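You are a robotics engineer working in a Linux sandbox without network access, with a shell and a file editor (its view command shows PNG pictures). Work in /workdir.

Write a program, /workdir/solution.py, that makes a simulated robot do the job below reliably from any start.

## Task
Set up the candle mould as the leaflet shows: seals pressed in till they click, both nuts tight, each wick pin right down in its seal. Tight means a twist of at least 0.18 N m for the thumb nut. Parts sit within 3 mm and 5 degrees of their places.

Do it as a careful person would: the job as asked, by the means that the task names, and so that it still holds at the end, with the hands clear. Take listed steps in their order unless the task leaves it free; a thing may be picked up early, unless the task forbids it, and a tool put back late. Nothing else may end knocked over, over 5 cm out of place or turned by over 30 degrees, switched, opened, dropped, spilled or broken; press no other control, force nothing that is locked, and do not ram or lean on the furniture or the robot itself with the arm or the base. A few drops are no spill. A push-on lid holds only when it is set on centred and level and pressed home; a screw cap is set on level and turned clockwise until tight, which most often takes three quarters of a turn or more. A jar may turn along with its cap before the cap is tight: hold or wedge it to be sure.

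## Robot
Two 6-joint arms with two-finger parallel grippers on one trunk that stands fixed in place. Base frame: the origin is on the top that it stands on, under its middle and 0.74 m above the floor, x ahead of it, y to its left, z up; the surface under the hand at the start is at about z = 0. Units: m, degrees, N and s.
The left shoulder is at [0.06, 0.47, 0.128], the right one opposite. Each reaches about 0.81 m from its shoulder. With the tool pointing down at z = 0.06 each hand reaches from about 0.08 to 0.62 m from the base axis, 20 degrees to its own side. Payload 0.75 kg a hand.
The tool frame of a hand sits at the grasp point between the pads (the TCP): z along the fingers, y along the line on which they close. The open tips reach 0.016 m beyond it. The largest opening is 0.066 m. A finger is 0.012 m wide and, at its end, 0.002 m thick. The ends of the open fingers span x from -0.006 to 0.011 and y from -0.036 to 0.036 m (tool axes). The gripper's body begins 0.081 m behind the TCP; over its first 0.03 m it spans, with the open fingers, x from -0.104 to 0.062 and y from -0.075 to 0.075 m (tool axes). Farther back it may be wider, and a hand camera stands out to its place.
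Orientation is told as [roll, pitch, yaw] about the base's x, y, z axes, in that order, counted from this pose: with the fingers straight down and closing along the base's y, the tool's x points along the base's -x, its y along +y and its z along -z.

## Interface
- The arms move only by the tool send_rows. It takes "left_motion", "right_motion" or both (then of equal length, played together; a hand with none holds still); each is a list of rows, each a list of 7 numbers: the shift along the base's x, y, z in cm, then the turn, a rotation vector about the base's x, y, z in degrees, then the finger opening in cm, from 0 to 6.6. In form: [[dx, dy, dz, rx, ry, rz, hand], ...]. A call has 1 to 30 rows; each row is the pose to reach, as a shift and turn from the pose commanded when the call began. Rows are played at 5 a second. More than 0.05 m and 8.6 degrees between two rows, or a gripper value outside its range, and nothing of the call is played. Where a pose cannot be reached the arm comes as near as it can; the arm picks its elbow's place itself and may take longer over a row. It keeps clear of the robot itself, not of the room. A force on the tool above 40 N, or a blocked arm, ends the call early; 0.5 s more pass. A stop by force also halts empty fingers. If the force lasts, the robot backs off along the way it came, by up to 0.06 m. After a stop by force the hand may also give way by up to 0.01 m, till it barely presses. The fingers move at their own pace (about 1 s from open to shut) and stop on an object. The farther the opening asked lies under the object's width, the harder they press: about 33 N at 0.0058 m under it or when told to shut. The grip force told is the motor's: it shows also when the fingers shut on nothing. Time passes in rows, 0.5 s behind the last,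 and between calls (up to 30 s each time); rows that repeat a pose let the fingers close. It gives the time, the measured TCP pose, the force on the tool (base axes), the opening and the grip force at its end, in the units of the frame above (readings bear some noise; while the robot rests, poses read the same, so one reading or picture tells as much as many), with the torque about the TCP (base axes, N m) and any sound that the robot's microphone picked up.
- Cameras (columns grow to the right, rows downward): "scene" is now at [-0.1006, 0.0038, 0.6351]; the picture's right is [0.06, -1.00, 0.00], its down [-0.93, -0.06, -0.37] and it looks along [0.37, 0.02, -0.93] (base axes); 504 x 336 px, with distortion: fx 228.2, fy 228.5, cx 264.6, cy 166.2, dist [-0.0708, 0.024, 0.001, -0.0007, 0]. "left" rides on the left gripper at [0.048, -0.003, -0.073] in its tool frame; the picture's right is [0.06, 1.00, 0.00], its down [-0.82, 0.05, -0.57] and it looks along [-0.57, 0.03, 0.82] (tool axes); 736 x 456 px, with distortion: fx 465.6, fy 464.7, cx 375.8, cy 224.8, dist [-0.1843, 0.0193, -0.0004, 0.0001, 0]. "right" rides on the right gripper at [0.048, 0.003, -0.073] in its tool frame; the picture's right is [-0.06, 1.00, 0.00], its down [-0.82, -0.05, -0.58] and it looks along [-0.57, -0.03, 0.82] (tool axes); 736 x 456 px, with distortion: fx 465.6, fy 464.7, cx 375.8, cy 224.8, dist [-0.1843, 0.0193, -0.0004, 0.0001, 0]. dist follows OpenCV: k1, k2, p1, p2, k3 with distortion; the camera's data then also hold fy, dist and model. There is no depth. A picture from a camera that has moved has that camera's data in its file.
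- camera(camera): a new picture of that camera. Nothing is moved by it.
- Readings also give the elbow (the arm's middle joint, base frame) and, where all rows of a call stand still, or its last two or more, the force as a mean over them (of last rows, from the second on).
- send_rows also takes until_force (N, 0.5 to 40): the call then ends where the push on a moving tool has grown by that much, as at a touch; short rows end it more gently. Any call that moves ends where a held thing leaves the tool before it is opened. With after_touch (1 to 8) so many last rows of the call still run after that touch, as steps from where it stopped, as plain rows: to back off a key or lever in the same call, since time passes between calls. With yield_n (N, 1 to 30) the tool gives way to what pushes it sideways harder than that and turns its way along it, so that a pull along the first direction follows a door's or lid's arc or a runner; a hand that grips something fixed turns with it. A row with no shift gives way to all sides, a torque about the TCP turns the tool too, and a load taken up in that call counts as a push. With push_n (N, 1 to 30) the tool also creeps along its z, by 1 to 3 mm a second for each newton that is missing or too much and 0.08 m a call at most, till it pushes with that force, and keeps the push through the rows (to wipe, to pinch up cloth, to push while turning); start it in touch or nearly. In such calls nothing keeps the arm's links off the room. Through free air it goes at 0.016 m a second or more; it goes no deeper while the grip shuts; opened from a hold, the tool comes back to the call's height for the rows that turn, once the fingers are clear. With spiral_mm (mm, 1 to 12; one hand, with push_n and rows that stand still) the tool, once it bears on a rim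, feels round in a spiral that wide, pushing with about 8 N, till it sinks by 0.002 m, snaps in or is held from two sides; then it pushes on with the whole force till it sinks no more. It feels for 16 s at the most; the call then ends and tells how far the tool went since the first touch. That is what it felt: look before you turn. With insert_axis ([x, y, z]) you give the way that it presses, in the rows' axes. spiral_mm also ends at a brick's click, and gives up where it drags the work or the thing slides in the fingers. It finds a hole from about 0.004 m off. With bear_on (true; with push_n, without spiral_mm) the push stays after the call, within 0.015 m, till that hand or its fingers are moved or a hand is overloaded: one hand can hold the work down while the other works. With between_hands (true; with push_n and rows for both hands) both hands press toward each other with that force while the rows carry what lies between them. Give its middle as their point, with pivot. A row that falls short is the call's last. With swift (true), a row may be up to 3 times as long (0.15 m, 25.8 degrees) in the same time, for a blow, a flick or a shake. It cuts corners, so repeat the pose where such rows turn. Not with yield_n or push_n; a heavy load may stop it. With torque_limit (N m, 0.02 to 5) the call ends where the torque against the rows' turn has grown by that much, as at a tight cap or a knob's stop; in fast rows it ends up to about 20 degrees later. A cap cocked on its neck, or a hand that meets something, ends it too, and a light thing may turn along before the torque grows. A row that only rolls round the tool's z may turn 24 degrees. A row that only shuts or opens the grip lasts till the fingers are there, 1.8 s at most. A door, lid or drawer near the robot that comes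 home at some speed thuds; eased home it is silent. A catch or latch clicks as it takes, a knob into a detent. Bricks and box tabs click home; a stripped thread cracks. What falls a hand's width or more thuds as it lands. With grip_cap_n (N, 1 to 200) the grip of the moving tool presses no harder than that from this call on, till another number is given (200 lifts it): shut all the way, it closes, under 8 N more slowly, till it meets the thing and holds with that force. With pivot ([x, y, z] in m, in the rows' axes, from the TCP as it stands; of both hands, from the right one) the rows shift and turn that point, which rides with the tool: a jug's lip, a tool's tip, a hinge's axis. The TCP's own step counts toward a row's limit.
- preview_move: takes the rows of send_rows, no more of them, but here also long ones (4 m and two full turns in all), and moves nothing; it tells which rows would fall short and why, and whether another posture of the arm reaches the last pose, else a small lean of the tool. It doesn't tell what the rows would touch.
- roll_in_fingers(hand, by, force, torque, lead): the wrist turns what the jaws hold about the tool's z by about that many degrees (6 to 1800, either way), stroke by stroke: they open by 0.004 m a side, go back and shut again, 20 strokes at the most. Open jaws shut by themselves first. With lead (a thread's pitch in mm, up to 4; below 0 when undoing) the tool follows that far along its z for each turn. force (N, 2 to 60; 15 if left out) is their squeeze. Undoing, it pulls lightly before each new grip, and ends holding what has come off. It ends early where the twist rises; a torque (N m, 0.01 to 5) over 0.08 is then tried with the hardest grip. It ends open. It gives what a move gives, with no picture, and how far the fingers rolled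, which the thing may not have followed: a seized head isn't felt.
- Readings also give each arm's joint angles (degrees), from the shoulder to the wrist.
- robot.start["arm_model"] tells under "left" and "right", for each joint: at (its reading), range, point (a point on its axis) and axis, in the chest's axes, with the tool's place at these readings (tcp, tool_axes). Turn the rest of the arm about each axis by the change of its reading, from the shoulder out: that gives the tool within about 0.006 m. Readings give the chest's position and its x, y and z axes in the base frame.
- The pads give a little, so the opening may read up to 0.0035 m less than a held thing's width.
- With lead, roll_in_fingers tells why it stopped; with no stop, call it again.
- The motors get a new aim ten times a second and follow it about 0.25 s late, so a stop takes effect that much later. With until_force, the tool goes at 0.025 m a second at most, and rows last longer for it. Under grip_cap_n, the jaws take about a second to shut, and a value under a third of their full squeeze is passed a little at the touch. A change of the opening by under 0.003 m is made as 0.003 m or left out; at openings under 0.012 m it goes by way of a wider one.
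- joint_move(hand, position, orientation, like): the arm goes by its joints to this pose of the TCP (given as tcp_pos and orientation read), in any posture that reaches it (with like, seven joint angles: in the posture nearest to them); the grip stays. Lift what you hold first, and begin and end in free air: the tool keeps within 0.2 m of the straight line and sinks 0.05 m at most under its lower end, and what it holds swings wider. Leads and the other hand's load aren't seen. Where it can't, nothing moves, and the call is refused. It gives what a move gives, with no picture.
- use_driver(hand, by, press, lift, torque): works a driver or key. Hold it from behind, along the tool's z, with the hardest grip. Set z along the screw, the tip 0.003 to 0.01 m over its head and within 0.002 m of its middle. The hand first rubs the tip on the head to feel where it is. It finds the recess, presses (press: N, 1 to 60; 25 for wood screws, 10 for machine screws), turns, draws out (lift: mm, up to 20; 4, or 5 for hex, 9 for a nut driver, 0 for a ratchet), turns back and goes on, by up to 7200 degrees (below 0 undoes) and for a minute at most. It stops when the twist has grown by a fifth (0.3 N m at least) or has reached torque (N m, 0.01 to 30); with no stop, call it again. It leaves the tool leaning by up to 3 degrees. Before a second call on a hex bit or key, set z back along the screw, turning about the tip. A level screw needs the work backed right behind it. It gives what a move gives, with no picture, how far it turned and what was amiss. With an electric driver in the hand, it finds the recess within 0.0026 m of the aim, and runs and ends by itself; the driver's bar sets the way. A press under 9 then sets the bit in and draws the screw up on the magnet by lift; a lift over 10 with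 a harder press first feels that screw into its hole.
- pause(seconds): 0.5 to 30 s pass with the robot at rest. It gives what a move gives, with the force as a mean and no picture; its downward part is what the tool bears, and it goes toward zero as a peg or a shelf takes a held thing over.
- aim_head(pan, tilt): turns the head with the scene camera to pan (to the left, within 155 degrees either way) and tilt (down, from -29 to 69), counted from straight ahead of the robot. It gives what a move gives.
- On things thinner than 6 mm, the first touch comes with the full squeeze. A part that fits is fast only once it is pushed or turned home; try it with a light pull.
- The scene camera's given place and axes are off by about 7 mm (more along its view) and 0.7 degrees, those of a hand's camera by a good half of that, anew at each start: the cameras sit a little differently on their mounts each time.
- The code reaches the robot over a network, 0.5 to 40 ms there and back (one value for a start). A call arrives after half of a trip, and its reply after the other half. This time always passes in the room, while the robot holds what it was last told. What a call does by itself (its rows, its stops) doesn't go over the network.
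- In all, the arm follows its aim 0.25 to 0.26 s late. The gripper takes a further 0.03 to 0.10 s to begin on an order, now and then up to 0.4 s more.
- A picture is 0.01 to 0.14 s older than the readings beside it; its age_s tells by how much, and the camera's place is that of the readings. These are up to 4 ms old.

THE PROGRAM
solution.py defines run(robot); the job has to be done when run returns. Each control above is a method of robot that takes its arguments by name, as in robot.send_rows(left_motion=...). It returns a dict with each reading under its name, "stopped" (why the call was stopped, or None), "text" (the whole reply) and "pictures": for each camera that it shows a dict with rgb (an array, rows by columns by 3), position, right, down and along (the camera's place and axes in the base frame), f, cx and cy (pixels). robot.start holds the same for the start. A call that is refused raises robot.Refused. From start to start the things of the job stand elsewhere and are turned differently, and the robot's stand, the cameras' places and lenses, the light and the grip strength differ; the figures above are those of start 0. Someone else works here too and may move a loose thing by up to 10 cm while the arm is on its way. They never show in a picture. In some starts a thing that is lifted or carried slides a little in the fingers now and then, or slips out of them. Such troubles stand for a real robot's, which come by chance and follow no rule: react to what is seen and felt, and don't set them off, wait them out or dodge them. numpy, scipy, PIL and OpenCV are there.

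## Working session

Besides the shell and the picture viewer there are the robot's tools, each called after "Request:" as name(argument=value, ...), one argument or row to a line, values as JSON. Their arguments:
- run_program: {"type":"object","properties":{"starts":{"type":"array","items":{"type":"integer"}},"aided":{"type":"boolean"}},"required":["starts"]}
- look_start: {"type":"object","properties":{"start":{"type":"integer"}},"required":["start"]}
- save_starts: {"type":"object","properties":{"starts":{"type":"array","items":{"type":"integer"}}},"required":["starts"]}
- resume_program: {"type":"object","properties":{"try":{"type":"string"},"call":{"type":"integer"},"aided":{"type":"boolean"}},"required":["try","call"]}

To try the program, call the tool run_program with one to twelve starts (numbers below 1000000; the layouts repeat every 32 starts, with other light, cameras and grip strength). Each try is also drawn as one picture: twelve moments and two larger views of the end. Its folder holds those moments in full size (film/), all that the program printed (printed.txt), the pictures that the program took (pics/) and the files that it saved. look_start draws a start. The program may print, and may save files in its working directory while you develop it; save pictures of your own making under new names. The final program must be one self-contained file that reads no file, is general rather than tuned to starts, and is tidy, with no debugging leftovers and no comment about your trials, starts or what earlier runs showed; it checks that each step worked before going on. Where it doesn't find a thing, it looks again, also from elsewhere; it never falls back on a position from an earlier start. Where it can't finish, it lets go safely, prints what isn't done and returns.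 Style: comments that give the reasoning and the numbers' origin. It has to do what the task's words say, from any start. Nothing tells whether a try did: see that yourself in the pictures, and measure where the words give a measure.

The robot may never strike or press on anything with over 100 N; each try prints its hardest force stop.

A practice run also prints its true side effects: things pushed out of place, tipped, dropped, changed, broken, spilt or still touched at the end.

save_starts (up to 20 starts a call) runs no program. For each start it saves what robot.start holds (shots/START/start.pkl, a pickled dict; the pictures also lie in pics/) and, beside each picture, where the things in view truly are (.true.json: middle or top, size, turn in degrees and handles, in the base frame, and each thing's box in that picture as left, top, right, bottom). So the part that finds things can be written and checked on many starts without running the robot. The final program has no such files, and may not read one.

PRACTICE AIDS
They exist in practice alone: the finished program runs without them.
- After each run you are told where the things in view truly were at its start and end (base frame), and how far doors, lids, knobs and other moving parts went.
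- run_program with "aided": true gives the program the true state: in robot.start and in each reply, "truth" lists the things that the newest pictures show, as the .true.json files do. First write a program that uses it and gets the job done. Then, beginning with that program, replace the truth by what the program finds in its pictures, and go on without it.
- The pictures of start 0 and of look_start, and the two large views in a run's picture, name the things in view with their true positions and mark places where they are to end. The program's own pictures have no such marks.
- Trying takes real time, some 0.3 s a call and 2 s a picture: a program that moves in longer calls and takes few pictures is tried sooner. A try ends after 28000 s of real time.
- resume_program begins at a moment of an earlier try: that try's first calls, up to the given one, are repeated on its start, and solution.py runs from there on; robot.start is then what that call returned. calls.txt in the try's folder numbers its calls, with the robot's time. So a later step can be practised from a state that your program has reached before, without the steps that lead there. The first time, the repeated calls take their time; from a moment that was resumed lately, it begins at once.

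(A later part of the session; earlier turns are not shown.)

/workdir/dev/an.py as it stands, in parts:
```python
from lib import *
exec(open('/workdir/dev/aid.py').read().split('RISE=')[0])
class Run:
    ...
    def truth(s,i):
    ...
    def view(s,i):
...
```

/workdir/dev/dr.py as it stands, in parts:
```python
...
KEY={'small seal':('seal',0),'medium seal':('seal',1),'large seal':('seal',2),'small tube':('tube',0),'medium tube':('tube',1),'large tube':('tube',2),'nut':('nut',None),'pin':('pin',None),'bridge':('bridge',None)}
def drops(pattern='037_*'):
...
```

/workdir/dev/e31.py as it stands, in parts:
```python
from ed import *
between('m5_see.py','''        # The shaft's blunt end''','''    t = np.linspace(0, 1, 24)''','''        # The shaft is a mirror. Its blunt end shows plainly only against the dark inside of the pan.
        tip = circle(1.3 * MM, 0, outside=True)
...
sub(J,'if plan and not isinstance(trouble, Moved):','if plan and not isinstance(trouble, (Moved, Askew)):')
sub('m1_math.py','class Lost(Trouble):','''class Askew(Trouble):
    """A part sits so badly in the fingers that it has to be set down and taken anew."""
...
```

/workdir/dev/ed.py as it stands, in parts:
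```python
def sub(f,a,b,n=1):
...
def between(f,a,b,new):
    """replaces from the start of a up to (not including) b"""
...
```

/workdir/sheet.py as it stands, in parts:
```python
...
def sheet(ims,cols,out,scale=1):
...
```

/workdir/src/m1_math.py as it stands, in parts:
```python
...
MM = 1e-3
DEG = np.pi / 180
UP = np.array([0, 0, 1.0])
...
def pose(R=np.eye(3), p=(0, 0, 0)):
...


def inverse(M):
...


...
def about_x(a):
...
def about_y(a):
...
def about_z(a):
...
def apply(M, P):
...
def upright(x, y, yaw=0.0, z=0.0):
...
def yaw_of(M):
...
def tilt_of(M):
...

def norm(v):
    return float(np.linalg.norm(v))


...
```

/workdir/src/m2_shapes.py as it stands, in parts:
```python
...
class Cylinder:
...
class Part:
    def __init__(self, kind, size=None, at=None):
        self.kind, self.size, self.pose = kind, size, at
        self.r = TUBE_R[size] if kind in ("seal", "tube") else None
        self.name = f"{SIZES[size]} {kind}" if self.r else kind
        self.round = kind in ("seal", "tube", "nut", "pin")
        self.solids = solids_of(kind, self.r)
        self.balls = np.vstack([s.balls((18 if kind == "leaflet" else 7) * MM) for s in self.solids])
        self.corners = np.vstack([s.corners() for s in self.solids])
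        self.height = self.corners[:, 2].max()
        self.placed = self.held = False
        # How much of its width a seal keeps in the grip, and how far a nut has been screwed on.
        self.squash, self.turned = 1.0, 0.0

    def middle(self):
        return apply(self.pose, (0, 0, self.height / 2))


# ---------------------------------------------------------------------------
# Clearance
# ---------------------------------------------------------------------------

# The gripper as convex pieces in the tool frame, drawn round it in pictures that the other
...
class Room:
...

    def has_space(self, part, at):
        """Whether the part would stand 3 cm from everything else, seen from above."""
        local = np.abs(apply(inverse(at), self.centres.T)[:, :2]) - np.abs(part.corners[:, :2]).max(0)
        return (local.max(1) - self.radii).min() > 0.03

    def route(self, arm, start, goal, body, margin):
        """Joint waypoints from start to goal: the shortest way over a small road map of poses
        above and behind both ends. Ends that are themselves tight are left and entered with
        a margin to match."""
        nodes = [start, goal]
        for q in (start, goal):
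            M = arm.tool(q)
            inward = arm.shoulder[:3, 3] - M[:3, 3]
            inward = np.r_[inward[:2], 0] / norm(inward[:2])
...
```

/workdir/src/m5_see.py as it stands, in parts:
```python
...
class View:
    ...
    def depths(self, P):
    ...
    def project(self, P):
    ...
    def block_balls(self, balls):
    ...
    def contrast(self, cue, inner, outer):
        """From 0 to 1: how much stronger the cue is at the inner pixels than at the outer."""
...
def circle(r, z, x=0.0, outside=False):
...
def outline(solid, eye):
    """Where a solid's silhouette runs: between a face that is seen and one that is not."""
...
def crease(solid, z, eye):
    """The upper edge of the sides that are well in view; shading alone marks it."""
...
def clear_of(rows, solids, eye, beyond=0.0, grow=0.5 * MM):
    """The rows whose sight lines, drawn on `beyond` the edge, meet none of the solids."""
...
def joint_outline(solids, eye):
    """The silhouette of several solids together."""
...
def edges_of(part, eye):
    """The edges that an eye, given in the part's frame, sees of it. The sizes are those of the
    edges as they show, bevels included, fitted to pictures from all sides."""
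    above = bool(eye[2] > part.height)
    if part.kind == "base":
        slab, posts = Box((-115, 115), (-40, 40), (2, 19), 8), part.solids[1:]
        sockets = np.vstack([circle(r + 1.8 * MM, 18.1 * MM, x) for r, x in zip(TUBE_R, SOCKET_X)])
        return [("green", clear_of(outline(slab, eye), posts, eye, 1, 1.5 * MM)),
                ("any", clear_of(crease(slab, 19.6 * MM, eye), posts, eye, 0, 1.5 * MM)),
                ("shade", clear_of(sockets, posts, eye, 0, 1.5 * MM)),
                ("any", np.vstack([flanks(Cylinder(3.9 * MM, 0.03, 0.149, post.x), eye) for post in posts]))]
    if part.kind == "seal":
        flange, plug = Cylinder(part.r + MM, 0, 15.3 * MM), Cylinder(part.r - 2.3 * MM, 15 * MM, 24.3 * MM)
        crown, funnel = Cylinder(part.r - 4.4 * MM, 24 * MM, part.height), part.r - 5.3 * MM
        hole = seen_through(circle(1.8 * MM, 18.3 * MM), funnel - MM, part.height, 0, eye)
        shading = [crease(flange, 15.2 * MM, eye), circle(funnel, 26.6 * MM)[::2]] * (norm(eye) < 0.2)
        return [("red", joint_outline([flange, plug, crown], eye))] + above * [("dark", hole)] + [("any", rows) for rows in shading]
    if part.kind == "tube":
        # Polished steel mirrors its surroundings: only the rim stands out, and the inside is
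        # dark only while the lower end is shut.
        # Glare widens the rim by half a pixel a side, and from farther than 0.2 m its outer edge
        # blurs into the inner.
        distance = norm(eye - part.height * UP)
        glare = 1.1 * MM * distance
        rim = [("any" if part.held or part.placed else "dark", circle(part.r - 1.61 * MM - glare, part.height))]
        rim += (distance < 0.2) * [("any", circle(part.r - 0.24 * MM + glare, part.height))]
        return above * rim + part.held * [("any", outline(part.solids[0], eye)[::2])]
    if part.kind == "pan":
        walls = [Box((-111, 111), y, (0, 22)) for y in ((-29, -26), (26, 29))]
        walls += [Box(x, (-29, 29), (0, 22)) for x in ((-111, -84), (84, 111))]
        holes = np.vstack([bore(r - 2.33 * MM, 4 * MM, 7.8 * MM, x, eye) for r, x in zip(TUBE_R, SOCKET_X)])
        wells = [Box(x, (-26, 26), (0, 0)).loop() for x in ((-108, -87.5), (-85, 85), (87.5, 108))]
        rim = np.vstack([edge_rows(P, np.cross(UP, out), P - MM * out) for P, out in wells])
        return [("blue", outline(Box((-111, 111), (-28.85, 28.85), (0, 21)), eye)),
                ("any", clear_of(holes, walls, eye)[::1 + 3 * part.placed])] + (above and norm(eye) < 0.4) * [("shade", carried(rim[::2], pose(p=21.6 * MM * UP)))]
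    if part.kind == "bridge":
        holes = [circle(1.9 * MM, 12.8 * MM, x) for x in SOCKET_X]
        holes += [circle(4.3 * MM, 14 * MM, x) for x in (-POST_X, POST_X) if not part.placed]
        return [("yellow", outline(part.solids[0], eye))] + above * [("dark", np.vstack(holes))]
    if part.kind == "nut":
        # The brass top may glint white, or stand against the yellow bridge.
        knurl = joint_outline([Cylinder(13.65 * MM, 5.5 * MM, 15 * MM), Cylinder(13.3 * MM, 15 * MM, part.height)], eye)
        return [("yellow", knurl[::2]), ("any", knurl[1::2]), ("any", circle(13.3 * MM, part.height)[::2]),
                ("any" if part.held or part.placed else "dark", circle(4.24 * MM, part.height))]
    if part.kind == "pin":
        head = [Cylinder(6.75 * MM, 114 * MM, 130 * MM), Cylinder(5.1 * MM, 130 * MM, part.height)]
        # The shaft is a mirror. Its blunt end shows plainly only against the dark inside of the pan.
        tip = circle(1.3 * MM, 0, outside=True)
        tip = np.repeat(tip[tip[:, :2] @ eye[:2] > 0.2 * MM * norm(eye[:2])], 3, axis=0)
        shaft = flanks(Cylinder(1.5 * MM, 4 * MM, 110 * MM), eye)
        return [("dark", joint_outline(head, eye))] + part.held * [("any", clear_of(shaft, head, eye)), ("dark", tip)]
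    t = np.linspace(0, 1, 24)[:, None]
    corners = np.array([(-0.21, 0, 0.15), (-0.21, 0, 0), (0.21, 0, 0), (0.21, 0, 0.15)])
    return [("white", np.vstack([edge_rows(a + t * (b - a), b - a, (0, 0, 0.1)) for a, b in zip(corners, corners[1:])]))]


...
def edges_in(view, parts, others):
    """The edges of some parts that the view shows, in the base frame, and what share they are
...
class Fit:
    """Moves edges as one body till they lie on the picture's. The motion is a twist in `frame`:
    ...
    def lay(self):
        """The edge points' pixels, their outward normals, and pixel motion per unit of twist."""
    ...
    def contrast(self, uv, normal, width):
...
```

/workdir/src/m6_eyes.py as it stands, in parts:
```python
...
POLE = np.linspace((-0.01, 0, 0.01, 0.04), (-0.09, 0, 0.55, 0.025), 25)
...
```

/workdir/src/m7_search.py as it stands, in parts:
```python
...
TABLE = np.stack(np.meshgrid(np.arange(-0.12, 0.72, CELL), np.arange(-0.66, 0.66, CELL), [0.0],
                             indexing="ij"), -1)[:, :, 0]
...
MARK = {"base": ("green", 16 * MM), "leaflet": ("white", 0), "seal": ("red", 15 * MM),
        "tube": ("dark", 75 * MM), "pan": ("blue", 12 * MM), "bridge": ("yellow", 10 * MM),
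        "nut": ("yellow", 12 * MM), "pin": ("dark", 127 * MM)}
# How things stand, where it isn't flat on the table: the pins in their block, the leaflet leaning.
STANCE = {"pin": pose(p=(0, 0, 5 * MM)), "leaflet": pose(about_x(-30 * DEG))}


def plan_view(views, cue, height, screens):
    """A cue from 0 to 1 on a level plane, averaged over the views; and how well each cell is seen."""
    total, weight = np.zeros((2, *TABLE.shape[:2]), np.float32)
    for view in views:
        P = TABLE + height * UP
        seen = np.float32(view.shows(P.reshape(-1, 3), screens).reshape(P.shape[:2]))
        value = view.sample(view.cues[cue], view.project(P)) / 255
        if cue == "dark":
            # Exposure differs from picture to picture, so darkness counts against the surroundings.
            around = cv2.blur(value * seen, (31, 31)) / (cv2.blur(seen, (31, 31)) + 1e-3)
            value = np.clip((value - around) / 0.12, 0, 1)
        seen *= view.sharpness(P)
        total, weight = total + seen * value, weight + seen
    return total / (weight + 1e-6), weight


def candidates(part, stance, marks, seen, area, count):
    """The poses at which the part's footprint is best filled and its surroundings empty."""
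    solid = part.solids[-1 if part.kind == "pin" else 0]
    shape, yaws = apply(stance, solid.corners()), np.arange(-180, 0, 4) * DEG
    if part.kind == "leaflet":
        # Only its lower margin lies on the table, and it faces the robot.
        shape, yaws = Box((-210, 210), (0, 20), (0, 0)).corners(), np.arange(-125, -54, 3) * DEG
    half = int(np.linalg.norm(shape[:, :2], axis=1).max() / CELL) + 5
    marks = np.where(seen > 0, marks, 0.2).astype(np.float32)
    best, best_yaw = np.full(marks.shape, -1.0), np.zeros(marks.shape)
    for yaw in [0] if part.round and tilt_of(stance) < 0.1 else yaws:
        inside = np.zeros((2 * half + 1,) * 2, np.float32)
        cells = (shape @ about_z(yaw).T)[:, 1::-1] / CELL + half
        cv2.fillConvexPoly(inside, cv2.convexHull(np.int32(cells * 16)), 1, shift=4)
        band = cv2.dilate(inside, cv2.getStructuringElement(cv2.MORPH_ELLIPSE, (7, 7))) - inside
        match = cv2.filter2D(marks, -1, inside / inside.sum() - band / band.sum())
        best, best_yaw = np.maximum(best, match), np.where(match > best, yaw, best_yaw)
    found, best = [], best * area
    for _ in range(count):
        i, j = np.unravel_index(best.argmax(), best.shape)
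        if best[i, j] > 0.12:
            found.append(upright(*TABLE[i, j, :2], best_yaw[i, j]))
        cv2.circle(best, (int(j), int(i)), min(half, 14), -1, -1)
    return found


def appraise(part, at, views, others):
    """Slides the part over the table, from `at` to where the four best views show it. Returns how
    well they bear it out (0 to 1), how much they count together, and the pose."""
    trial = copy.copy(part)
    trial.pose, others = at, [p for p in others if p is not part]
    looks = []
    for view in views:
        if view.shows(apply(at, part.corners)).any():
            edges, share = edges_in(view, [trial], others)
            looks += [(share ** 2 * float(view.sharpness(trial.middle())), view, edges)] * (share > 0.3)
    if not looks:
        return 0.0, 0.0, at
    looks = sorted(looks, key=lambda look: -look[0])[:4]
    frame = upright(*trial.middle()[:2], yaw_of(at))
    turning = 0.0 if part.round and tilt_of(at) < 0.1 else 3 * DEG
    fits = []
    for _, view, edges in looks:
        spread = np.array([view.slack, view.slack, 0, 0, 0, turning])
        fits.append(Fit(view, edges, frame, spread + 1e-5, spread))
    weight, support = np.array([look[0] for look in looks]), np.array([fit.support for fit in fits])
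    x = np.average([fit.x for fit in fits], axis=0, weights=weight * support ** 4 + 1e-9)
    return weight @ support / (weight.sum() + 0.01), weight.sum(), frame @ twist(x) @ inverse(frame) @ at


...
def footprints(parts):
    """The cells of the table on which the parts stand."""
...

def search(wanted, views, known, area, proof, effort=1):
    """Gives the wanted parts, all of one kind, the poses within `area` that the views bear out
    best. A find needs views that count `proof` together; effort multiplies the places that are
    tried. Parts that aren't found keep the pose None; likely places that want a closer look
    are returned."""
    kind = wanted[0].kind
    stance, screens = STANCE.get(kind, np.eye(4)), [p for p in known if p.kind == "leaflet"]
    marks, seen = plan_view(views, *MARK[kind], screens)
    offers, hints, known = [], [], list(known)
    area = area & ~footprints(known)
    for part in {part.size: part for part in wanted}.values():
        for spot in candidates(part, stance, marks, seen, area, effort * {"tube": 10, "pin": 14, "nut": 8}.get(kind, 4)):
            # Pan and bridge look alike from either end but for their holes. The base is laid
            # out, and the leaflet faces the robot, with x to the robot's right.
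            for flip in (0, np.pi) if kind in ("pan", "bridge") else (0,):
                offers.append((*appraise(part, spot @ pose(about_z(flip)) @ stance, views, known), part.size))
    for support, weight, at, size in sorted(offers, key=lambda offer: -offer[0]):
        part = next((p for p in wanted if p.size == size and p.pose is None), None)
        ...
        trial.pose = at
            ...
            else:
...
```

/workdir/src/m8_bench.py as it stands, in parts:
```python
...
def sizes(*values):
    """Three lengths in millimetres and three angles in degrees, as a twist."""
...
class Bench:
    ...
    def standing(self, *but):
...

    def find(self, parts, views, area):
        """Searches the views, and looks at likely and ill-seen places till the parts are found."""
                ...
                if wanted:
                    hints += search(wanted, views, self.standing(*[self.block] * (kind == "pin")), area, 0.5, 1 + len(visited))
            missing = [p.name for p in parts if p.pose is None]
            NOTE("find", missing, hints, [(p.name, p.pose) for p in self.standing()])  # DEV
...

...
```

View /workdir/v/b.png

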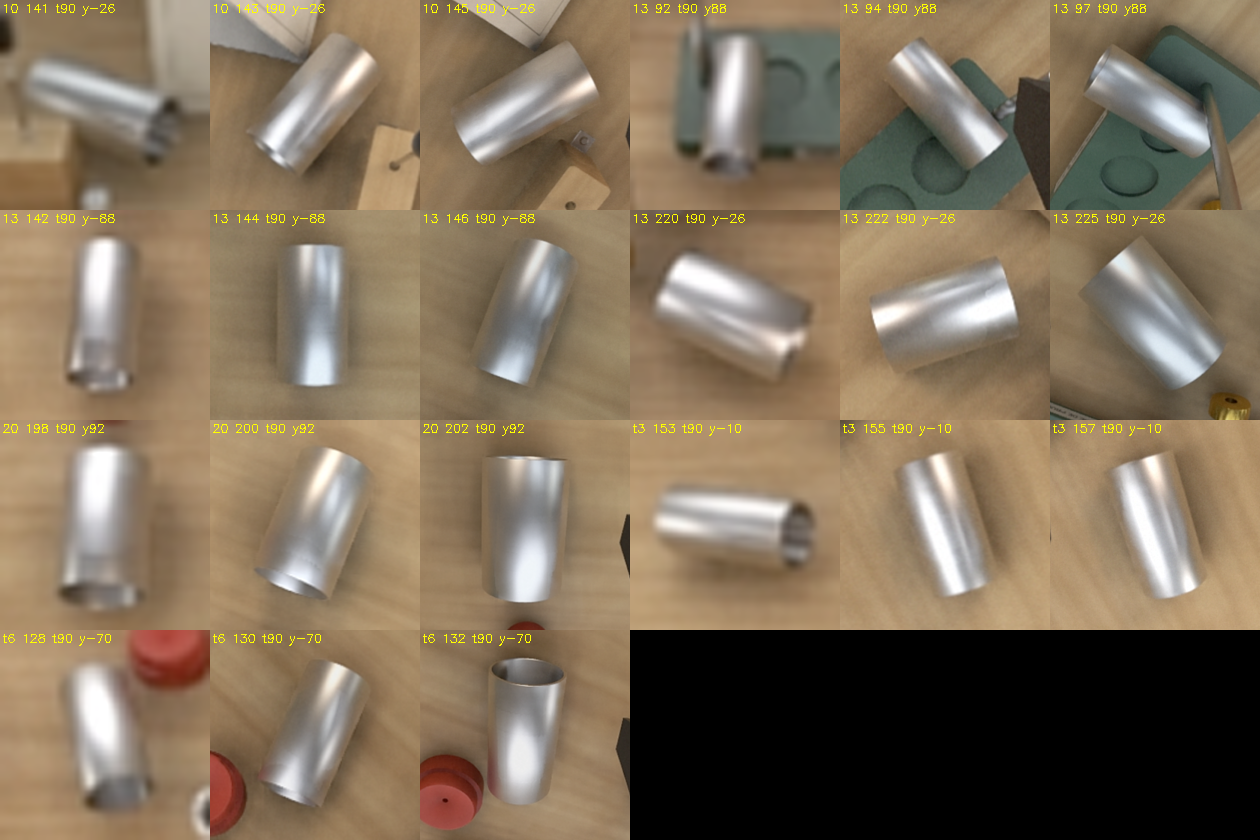

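View /workdir/v/c.png

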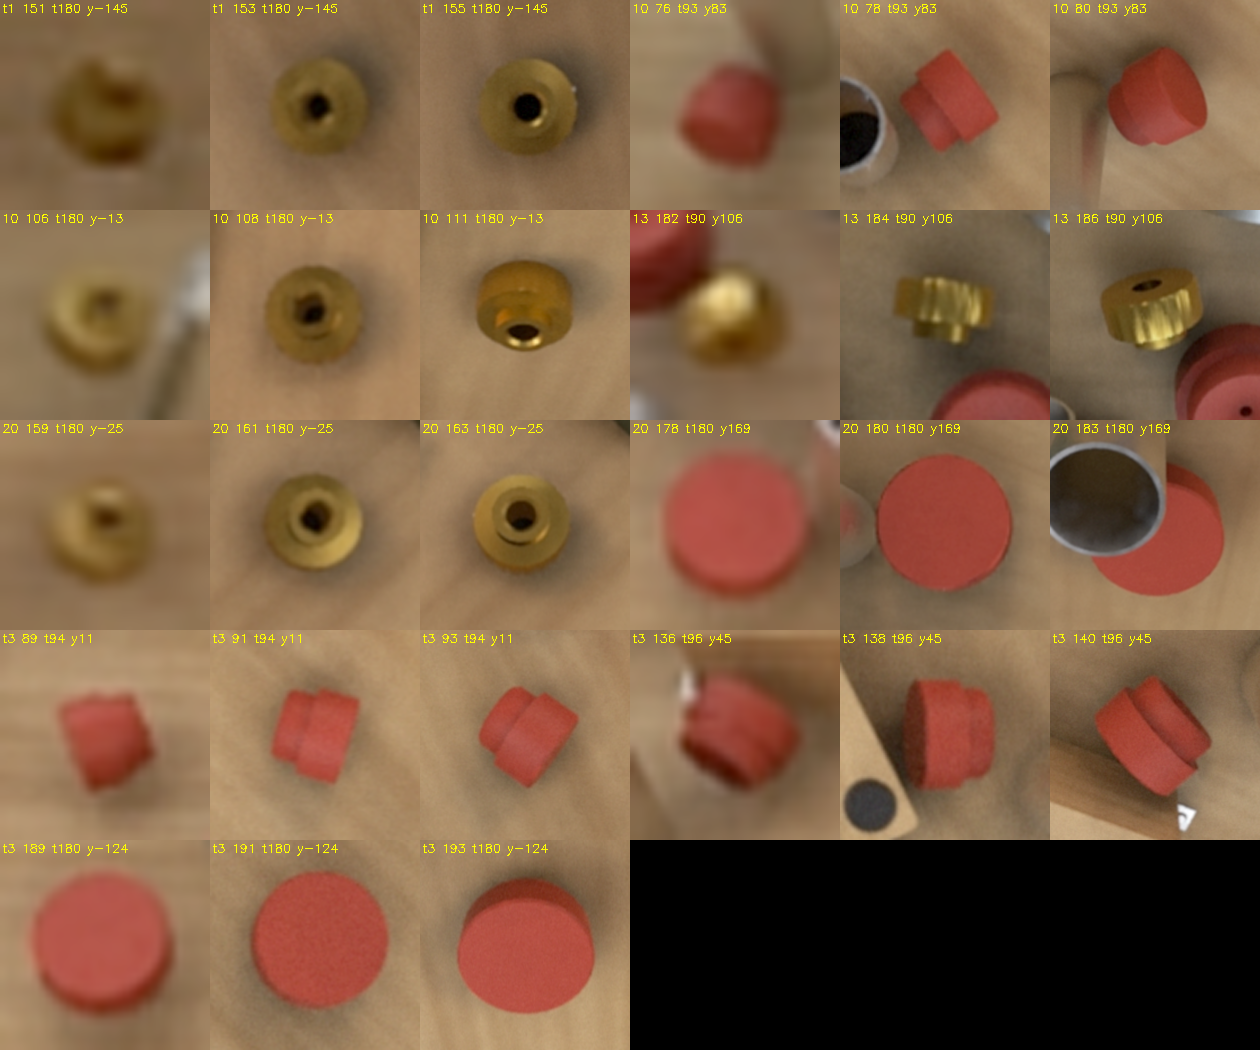

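View /workdir/v/a.png

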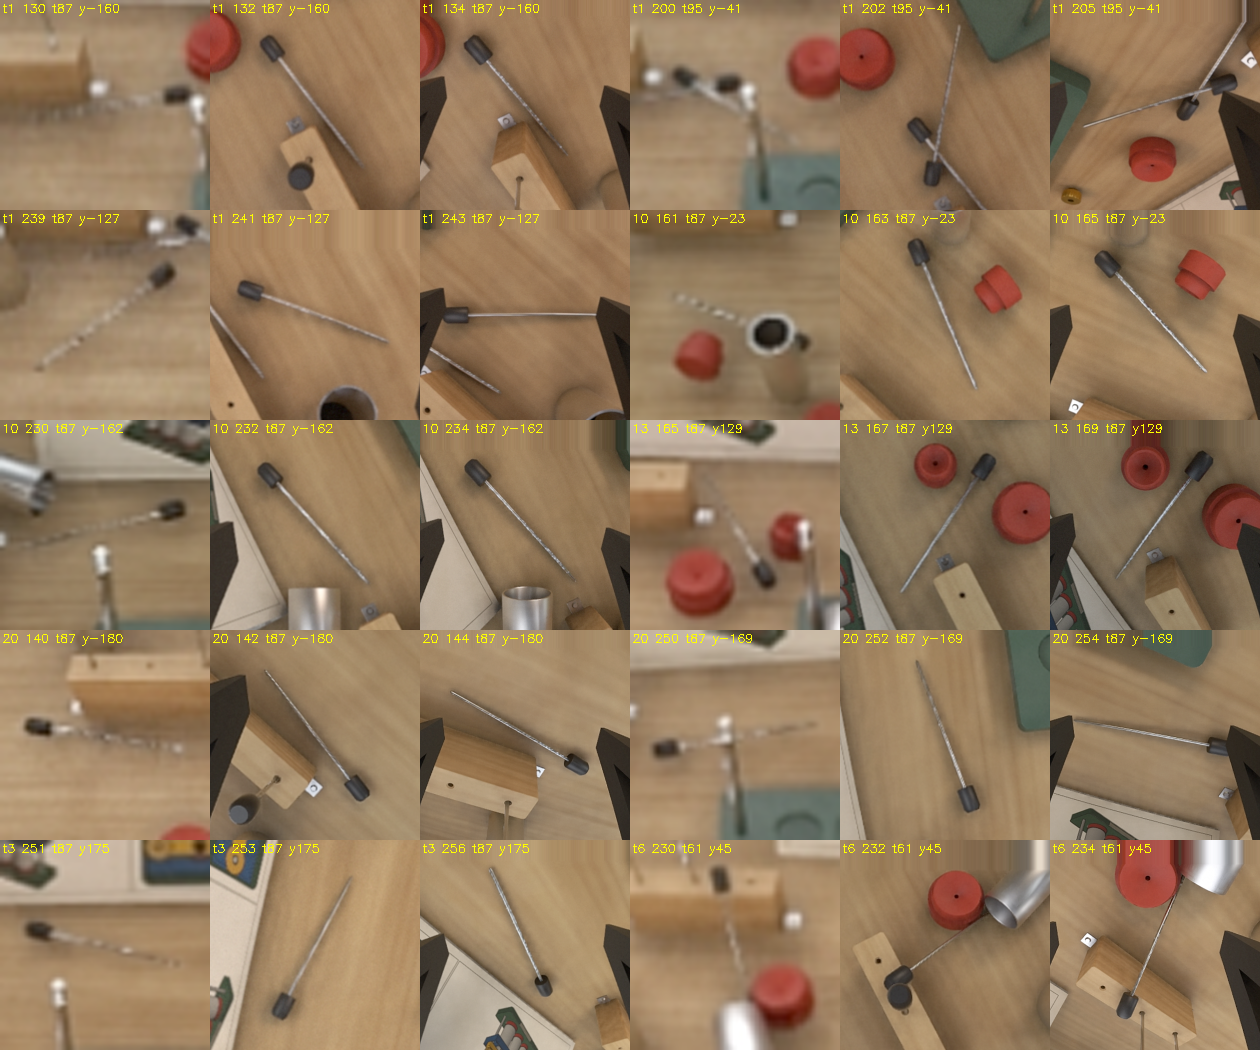

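```bash
cd /workdir/dev; cat ed.py; cat > /tmp/e1.py <<'E'
import sys; sys.path.insert(0,'/workdir/dev')
from ed import *
sub('m2_shapes.py','''        self.placed = self.held = False
''','''        # The point by which it is found: a pin's head, or else the middle.
        self.mark = UP * (123 * MM if kind == "pin" else self.height / 2)
        self.placed = self.held = False
''')
sub('m2_shapes.py','''        return apply(self.pose, (0, 0, self.height / 2))
''','''        return apply(self.pose, (0, 0, self.height / 2))

    def resting(self, tilt):
        """Its pose on the table when tipped by `tilt` degrees, with its mark over the origin."""
        R = about_y(tilt * DEG)
        return pose(R, (-R[0] @ self.mark, 0, -(self.corners @ R[2]).min()))
''')
sub('m1_math.py','''def norm(v):''','''def lying(M):
    return abs(M[2, 2]) < 0.5


def norm(v):''')
between('m2_shapes.py','    def has_space(self, part, at):','    def route(','''    def has_space(self, shape, at):
        """Whether a shape, given by its corners, would be 3 cm from everything else, seen from above."""
        local = apply(inverse(at), self.centres.T)
        outside = np.maximum(shape.min(0) - local, local - shape.max(0))[:, :2]
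        return (outside.max(1) - self.radii).min() > 0.03

''')
sub('m5_see.py','''    above = bool(eye[2] > part.height)
''','''    above, free = bool(eye[2] > part.height), part.held or lying(part.pose)
''')
sub('m5_see.py','''        shading = [crease(flange, 15.2 * MM, eye), circle(funnel, 26.6 * MM)[::2]] * (norm(eye) < 0.2)
        return [("red", joint_outline([flange, plug, crown], eye))] + above * [("dark", hole)] + [("any", rows) for rows in shading]
''','''        shading = [("any", crease(flange, 15.2 * MM, eye)), ("any", circle(funnel, 26.6 * MM)[::2])] * (norm(eye) < 0.2)
        return [("red", joint_outline([flange, plug, crown], eye))] + above * ([("dark", hole)] + shading)
''')
sub('m5_see.py','''        rim = [("any" if part.held or part.placed else "dark", circle(part.r - 1.61''','''        rim = [("any" if free or part.placed else "dark", circle(part.r - 1.61''')
sub('m5_see.py','''above * rim + part.held * [("any", outline(part.solids[0], eye)[::2])]''','''above * rim + free * [("any", outline(part.solids[0], eye)[::2])]''')
between('m5_see.py','        # The brass top may glint white','    if part.kind == "pin":','''        # The brass may glint white, or stand against the yellow bridge. From above, the hub is in shadow.
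        hub = [Cylinder(7.9 * MM, 0, 5.5 * MM)] * bool(eye[2] < 0.4 * norm(eye))
        sides = joint_outline([Cylinder(13.65 * MM, 5.5 * MM, 15 * MM), Cylinder(13.3 * MM, 15 * MM, part.height)] + hub, eye)
        r, z = (13.3 * MM, part.height) if above else (7.7 * MM, 0)
        face = [("any", circle(r, z)[::2]), ("any" if free or part.placed else "dark", circle(4.24 * MM, z))]
        return [("yellow", sides[::2]), ("any", sides[1::2])] + face * bool(abs(eye[2] - z) > 0.25 * norm(eye))
''')
sub('m5_see.py','''+ part.held * [("any", clear_of(shaft, head, eye)), ("dark", tip)]''','''+ free * [("any", clear_of(shaft, head, eye))] + part.held * [("dark", tip)]''')
E
python3 /tmp/e1.py; grep -n "has_space" ../src/*.py
```

```text
def sub(f,a,b,n=1):
    f='/workdir/src/'+f if '/' not in f else f
    s=open(f).read(); assert s.count(a)>=1,(f,a); open(f,'w').write(s.replace(a,b) if n==0 else s.replace(a,b,n))
def between(f,a,b,new):
    """replaces from the start of a up to (not including) b"""
    f='/workdir/src/'+f if '/' not in f else f
    s=open(f).read(); i=s.index(a); j=len(s) if b is None else s.index(b,i+1); open(f,'w').write(s[:i]+new+s[j:])
../src/m2_shapes.py:250:    def has_space(self, shape, at):
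../src/m9_job.py:112:                if place[0] > 0.08 and room.has_space(part, upright(*place[:2], yaw * DEG)):
```

```bash
cd /workdir/dev; cat > /tmp/e2.py <<'E'
import sys; sys.path.insert(0,'/workdir/dev')
from ed import *
sub('m7_search.py','''STANCE = {"pin": pose(p=(0, 0, 5 * MM)), "leaflet": pose(about_x(-30 * DEG))}
''','''STANCE = {"pin": pose(p=(0, 0, 5 * MM)), "leaflet": pose(about_x(-30 * DEG))}
# The other tilts at which a part comes to rest when it falls, each with its mark.
FALLEN = {"seal": [(94, "red", 20 * MM), (180, "red", 25 * MM)], "tube": [(90, "white", 30 * MM)],
          "nut": [(90, "yellow", 16 * MM), (180, "yellow", 10 * MM)], "pin": [(87, "dark", 9 * MM)]}


def stances_of(part, fallen):
    """(pose, cue, height of the mark) for each way in which the part may be resting."""
    return [(STANCE.get(part.kind, np.eye(4)), *MARK[part.kind])] + fallen * [
        (part.resting(tilt), *mark) for tilt, *mark in FALLEN.get(part.kind, ())]


def headings(part, spot, stance):
    """The poses to try at a spot. Pan and bridge look alike from either end but for their holes.
    The base is laid out, and the leaflet faces the robot, with x to the robot's right."""
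    step = 45 if lying(stance) else 180 if part.kind in ("pan", "bridge") else 360
    return [spot @ pose(about_z(yaw * DEG)) @ stance for yaw in range(0, 360, step)]
''')
sub('m7_search.py','''if part.round and tilt_of(stance) < 0.1 else yaws''','''if part.round and not lying(stance) else yaws''')
sub('m7_search.py','''    frame = upright(*trial.middle()[:2], yaw_of(at))
    turning = 0.0 if part.round and tilt_of(at) < 0.1 else 3 * DEG
''','''    frame = upright(*apply(at, part.mark)[:2], yaw_of(at))
    turning = (24 if lying(at) else 0 if part.round else 3) * DEG
''')
between('m7_search.py','def search(','    for support, weight, at, size in sorted','''def search(wanted, views, known, area, proof, effort=1, fallen=False):
    """Gives the wanted parts, all of one kind, the poses within `area` that the views bear out
    best. A find needs views that count `proof` together; effort multiplies the places that are
    tried. Parts that aren't found keep the pose None; likely places that want a closer look
    are returned."""
    kind, screens = wanted[0].kind, [p for p in known if p.kind == "leaflet"]
    offers, hints, known = [], [], list(known)
    area = area & ~footprints(known)
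    for stance, *mark in stances_of(wanted[0], fallen):
        marks, seen = plan_view(views, *mark, screens)
        count = 3 + effort if lying(stance) else effort * {"tube": 10, "pin": 14, "nut": 8}.get(kind, 4)
        for part in {part.size: part for part in wanted}.values():
            for spot in candidates(part, stance, marks, seen, area, count):
                offers += [(*appraise(part, at, views, known), part.size) for at in headings(part, spot, stance)]
''')
sub('m8_bench.py','def find(self, parts, views, area):','def find(self, parts, views, area, fallen=False):')
sub('m8_bench.py','''                    hints += search(wanted, views, self.standing(*[self.block] * (kind == "pin")), area, 0.5, 1 + len(visited))
''','''                    known = self.standing(*[self.block] * (kind == "pin"))
                    hints += search(wanted, views, known, area, 0.5, 1 + len(visited), fallen)
''')
E
python3 /tmp/e2.py; cat > ft.py <<'E'
from dr import *
import time
def known_at(r,G,i,but):
    K={}
    f=[n for n in r.notes if n[1]=='find' and not n[2]][0]
    P=[Part(*(KEY[name] if name in KEY else (name,None)),at=at) for name,at in f[4]]
    pins=np.array([p.pose[:2,3] for p in P if p.kind=='pin']); al=np.linalg.svd(pins-pins.mean(0))[2][0]
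    out=[p for p in P if p.kind in('base','leaflet','pan')]+[Part('block',at=upright(*pins.mean(0),np.arctan2(al[1],al[0])))]
    seen=[]
    for j in i:
        for t in r.truth(j):
            if t['name'] in NAMES and NAMES[t['name']][0] not in('base','pan') and norm(np.array(t['centre'])-but)>.012 and all(norm(np.array(t['centre'])-s)>.012 for s in seen):
                p=Part(*NAMES[t['name']]); p.pose=G@pose(about_z(t['yaw']*DEG)@about_y(t['tilt']*DEG),t['centre'])@pose(p=-p.height/2*UP); out.append(p); seen.append(np.array(t['centre']))
    return out
if __name__=='__main__':
  for r,G,name,t,V in drops():
    kind=KEY[name][0]
    if kind not in sys.argv[1].split(',') or len(V)<3 and t['tilt']>10: continue
    c=apply(G,t['centre']); known=known_at(r,G,V[:3],np.array(t['centre']))
    if kind=='pin': known=[p for p in known if p.kind!='block']
    views=[r.view(i) for i in V[:3]]; views[0].slack=7*MM
    for v in views[:1]: v.block_balls(POLE)
    if t['tilt']<10: continue
    part=Part(*KEY[name]); area=(np.abs(TABLE[...,0]-.305)<.36)&(np.abs(TABLE[...,1]+.03)<.53)
    offers=[]; import lib; search.__globals__['NOTE']=lambda *a: offers.append(a)
    t0=time.time(); hints=search([part],views[:2],known,area,.5,1,True); t1=time.time()
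    line='%s %s t%d z%d: '%(r.dir[-2:],name,t['tilt'],t['centre'][2]*1000)
    line+=' '.join('[%.2f w%.1f t%.0f e%.0f%s]'%(o[3],o[4],tilt_of(o[5])/DEG,norm(apply(o[5],(0,0,part.height/2))-c)/MM,'' if o[6] else ' X') for o in offers[:3])
    far=[o for o in offers if o[6] and norm(apply(o[5],(0,0,part.height/2))-c)>.03 and o[4]>.5]
    line+=' false %.2f'%(far[0][3] if far else 0)+' %.1fs'%(t1-t0)
    if part.pose is not None:
        spot=upright(*apply(part.pose,part.mark)[:2]); res=[]
        for st,*_ in stances_of(part,True):
            b=max((appraise(part,at,[views[2]],known) for at in headings(part,spot,st)),key=lambda o:o[0]); res.append('t%.0f %.2f e%.1f'%(tilt_of(st)/DEG,b[0],norm(apply(b[2],(0,0,part.height/2))-c)/MM))
        ray=views[2].pose[:3,3]-c; line+='  || slant %.0f '%(np.arccos(ray[2]/norm(ray))/DEG)+'; '.join(res)
    print(line,flush=True)
E
python3 ft.py seal,nut > /tmp/a.txt & python3 ft.py tube,pin; wait; cat /tmp/a.txt
```

```text
t1 nut t180 z8: [0.67 w1.2 t0 e1] [0.67 w1.2 t180 e1 X] [0.58 w0.2 t90 e218 X] false 0.00 5.0s  || slant 1 t0 0.61 e0.9; t90 0.31 e6.6; t180 0.66 e1.0
10 small seal t93 z17: [0.76 w1.3 t94 e1] [0.74 w1.3 t94 e1 X] [0.45 w1.3 t94 e7 X] false 0.00 3.5s  || slant 41 t0 0.34 e4.1; t94 0.80 e1.4; t180 0.36 e4.8
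10 nut t180 z8: [0.75 w1.3 t180 e1] [0.64 w1.3 t0 e1 X] [0.60 w0.2 t90 e84 X] false 0.00 3.5s  || slant 52 t0 0.43 e6.7; t90 0.44 e9.1; t180 0.74 e1.0
13 nut t90 z14: [0.77 w1.3 t90 e1] [0.71 w0.2 t90 e298 X] [0.67 w0.2 t90 e294 X] false 0.00 4.0s  || slant 22 t0 0.38 e7.1; t90 0.86 e1.0; t180 0.33 e6.1
20 nut t180 z8: [0.80 w1.3 t180 e1] [0.74 w1.3 t0 e2 X] [0.53 w1.3 t90 e9 X] false 0.00 3.7s  || slant 18 t0 0.53 e1.1; t90 0.39 e8.0; t180 0.74 e1.1
20 large seal t180 z14: [0.85 w1.3 t180 e1] [0.58 w1.3 t0 e1 X] [0.51 w0.3 t94 e343 X] false 0.00 4.2s  || slant 31 t0 0.59 e6.1; t94 0.48 e11.7; t180 0.83 e0.7
t3 small seal t94 z17: [0.76 w1.3 t94 e2] [0.76 w1.3 t94 e1 X] [0.55 w0.2 t180 e170 X] false 0.00 3.4s  || slant 8 t0 0.27 e4.5; t94 0.79 e0.8; t180 0.30 e4.8
t3 medium seal t96 z20: [0.44 w0.2 t94 e114 X] [0.44 w1.3 t180 e7] [0.42 w0.3 t94 e198 X] false 0.00 3.9s
t3 large seal t180 z14: [0.93 w1.3 t180 e1] [0.57 w1.3 t0 e2 X] [0.47 w0.1 t94 e235 X] false 0.00 4.3s  || slant 32 t0 0.41 e4.0; t94 0.38 e12.2; t180 0.66 e1.2Traceback (most recent call last):
  File "/workdir/dev/ft.py", line 26, in <module>
    t0=time.time(); hints=search([part],views[:2],known,area,.5,1,True); t1=time.time()
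                          ~~~~~~^^^^^^^^^^^^^^^^^^^^^^^^^^^^^^^^^^^^^^^
  File "/workdir/src/m7_search.py", line 127, in search
    offers += [(*appraise(part, at, views, known), part.size) for at in headings(part, spot, stance)]
                 ~~~~~~~~^^^^^^^^^^^^^^^^^^^^^^^^
  File "/workdir/src/m7_search.py", line 82, in appraise
    edges, share = edges_in(view, [trial], others)
                   ~~~~~~~~^^^^^^^^^^^^^^^^^^^^^^^
  File "/workdir/src/m5_see.py", line 230, in edges_in
    for cue, rows in edges_of(part, apply(inverse(part.pose), view.pose[:3, 3])):
                     ~~~~~~~~^^^^^^^^^^^^^^^^^^^^^^^^^^^^^^^^^^^^^^^^^^^^^^^^^^^
  File "/workdir/src/m5_see.py", line 214, in edges_of
    return [("dark", joint_outline(head, eye))] + free * [("any", clear_of(shaft, head, eye))] + part.held * [("dark", tip)]
                                                  ~~~~~^~~~~~~~~~~~~~~~~~~~~~~~~~~~~~~~~~~~~~~
TypeError: can't multiply sequence by non-int of type 'numpy.bool'
```

```bash
cd /workdir/dev; python3 - <<'E'
from ed import *
sub('m1_math.py','    return abs(M[2, 2]) < 0.5','    return bool(abs(M[2, 2]) < 0.5)')
E
python3 ft.py tube > /tmp/a.txt & python3 ft.py pin; wait; cat /tmp/a.txt
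```

```text
t1 pin t87 z5: [0.82 w1.2 t87 e1] [0.61 w0.2 t0 e129] [0.59 w0.3 t0 e439] false 0.43 5.8s  || slant 23 t0 0.00 e87.5; t87 0.72 e0.3
t1 pin t95 z12: [0.76 w1.1 t87 e66 X] [0.55 w0.0 t87 e195] [0.53 w1.2 t87 e10] false 0.45 5.4s  || slant 42 t0 0.00 e81.6; t87 0.51 e9.1
t1 pin t87 z5: [0.83 w0.9 t87 e82 X] [0.76 w1.2 t87 e2 X] [0.74 w0.7 t87 e115 X] false 0.56 4.8s  || slant 8 t0 0.00 e124.6; t87 0.49 e94.4
10 pin t87 z5: [0.78 w1.1 t87 e1] [0.65 w0.4 t87 e112 X] [0.59 w0.2 t0 e423] false 0.35 4.5s  || slant 1 t0 0.00 e86.7; t87 0.67 e0.9
10 pin t87 z5: [0.77 w1.2 t87 e1] [0.58 w0.2 t0 e304] [0.58 w0.2 t0 e316] false 0.50 4.5s  || slant 1 t0 0.00 e86.8; t87 0.67 e0.5
13 pin t87 z5: [0.95 w0.3 t0 e158 X] [0.75 w1.2 t87 e1] [0.61 w0.6 t87 e114 X] false 0.35 4.7s  || slant 21 t0 0.19 e86.3; t87 0.55 e1.3
20 pin t87 z5: [0.70 w1.2 t87 e1] [0.60 w0.2 t0 e206] [0.54 w0.3 t0 e408] false 0.39 4.6s  || slant 33 t0 0.06 e85.2; t87 0.71 e2.4
20 pin t87 z5: [0.67 w1.2 t87 e1] [0.66 w0.3 t0 e289] [0.64 w0.3 t87 e203 X] false 0.31 4.0s  || slant 23 t0 0.00 e86.3; t87 0.68 e111.0
t3 pin t87 z5: [0.87 w0.1 t0 e200 X] [0.71 w0.2 t0 e243 X] [0.71 w1.3 t87 e1] false 0.00 4.1s  || slant 42 t0 0.00 e86.6; t87 0.74 e3.4
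t6 pin t61 z33: [0.66 w0.2 t0 e146] [0.58 w0.2 t0 e427] [0.54 w0.2 t0 e375] false 0.28 3.9s
10 medium tube t90 z20: [0.66 w1.2 t90 e1] [0.66 w1.2 t90 e1 X] [0.66 w0.3 t0 e231] false 0.00 5.6s  || slant 11 t0 0.13 e18.9; t90 0.70 e0.3
13 small tube t90 z36: [0.70 w0.2 t0 e228 X] [0.64 w0.2 t0 e190] [0.53 w0.3 t0 e220] false 0.33 5.2s
13 medium tube t90 z20: [0.50 w1.3 t90 e2] [0.50 w0.2 t0 e380] [0.48 w0.2 t0 e324] false 0.21 4.1s
13 large tube t90 z24: [0.62 w1.3 t90 e0] [0.59 w1.3 t90 e1 X] [0.53 w0.1 t0 e177 X] false 0.00 3.9s  || slant 12 t0 0.15 e13.6; t90 0.54 e1.1
20 large tube t90 z24: [0.61 w1.3 t90 e0] [0.57 w0.2 t90 e364 X] [0.55 w1.3 t90 e1 X] false 0.00 4.5s  || slant 13 t0 0.12 e13.9; t90 0.62 e0.5
t3 medium tube t90 z20: [0.53 w0.2 t90 e542 X] [0.52 w0.2 t90 e541 X] [0.50 w0.3 t0 e210] false 0.00 4.6s
t6 medium tube t90 z20: [0.68 w0.3 t0 e350] [0.59 w1.2 t90 e2] [0.55 w0.2 t0 e142] false 0.00 4.9s  || slant 31 t0 0.11 e18.8; t90 0.47 e2.4
```

```bash
cd /workdir/dev; cat > fo.py <<'E'
from ft import *
ims=[]
for r,G,name,t,V in drops():
    kind=KEY[name][0]
    if kind not in sys.argv[1].split(',') or not 80<t['tilt']<100 or t['centre'][2]>.03: continue
    c=apply(G,t['centre']); part=Part(*KEY[name]); st=stances_of(part,True)[1][0]
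    views=[r.view(i) for i in V[:3]]; views[0].slack=7*MM
    at=max((appraise(part,at,views[1:],[]) for at in headings(part,upright(*c[:2]),st)),key=lambda o:o[0])[2]
    for v in views[1:]:
        part.pose=at; E=edges_in(v,[part],[])[0]; s=sizes(3,3,.01,.01,.01,3); f=Fit(v,E,upright(*c[:2]),s,s*(1,1,0,0,0,1))
        uv,n,_=f.lay(); b=f.contrast(uv[:,None],n[:,None],1.8)[:,0]*f.snug
        u=v.project(c); half=int(v.focal[0]*{'tube':.055,'seal':.035}[kind]/v.depths(c)); k=300/(2*half)
        im=cv2.getRectSubPix(np.ascontiguousarray(v.rgb[:,:,::-1]),(2*half,2*half),tuple(map(float,u))); im=cv2.resize((255*(im/255.)**.75).astype(np.uint8),(300,300),interpolation=cv2.INTER_CUBIC)
        for p,w in zip(uv,b): cv2.circle(im,np.int32((p-u)*k+150).tolist(),2,(0,int(255*w),int(255*(1-w))),-1)
        cv2.putText(im,'%s %d %.2f %s'%(r.dir[-2:],v.i,f.support,np.round(f.supports,2)),(2,12),0,.45,(0,255,255),1); ims.append(im)
sheet(ims,5,'/workdir/v/a.png',1)
E
python3 fo.py tube,seal
```

```text
(no output)
```

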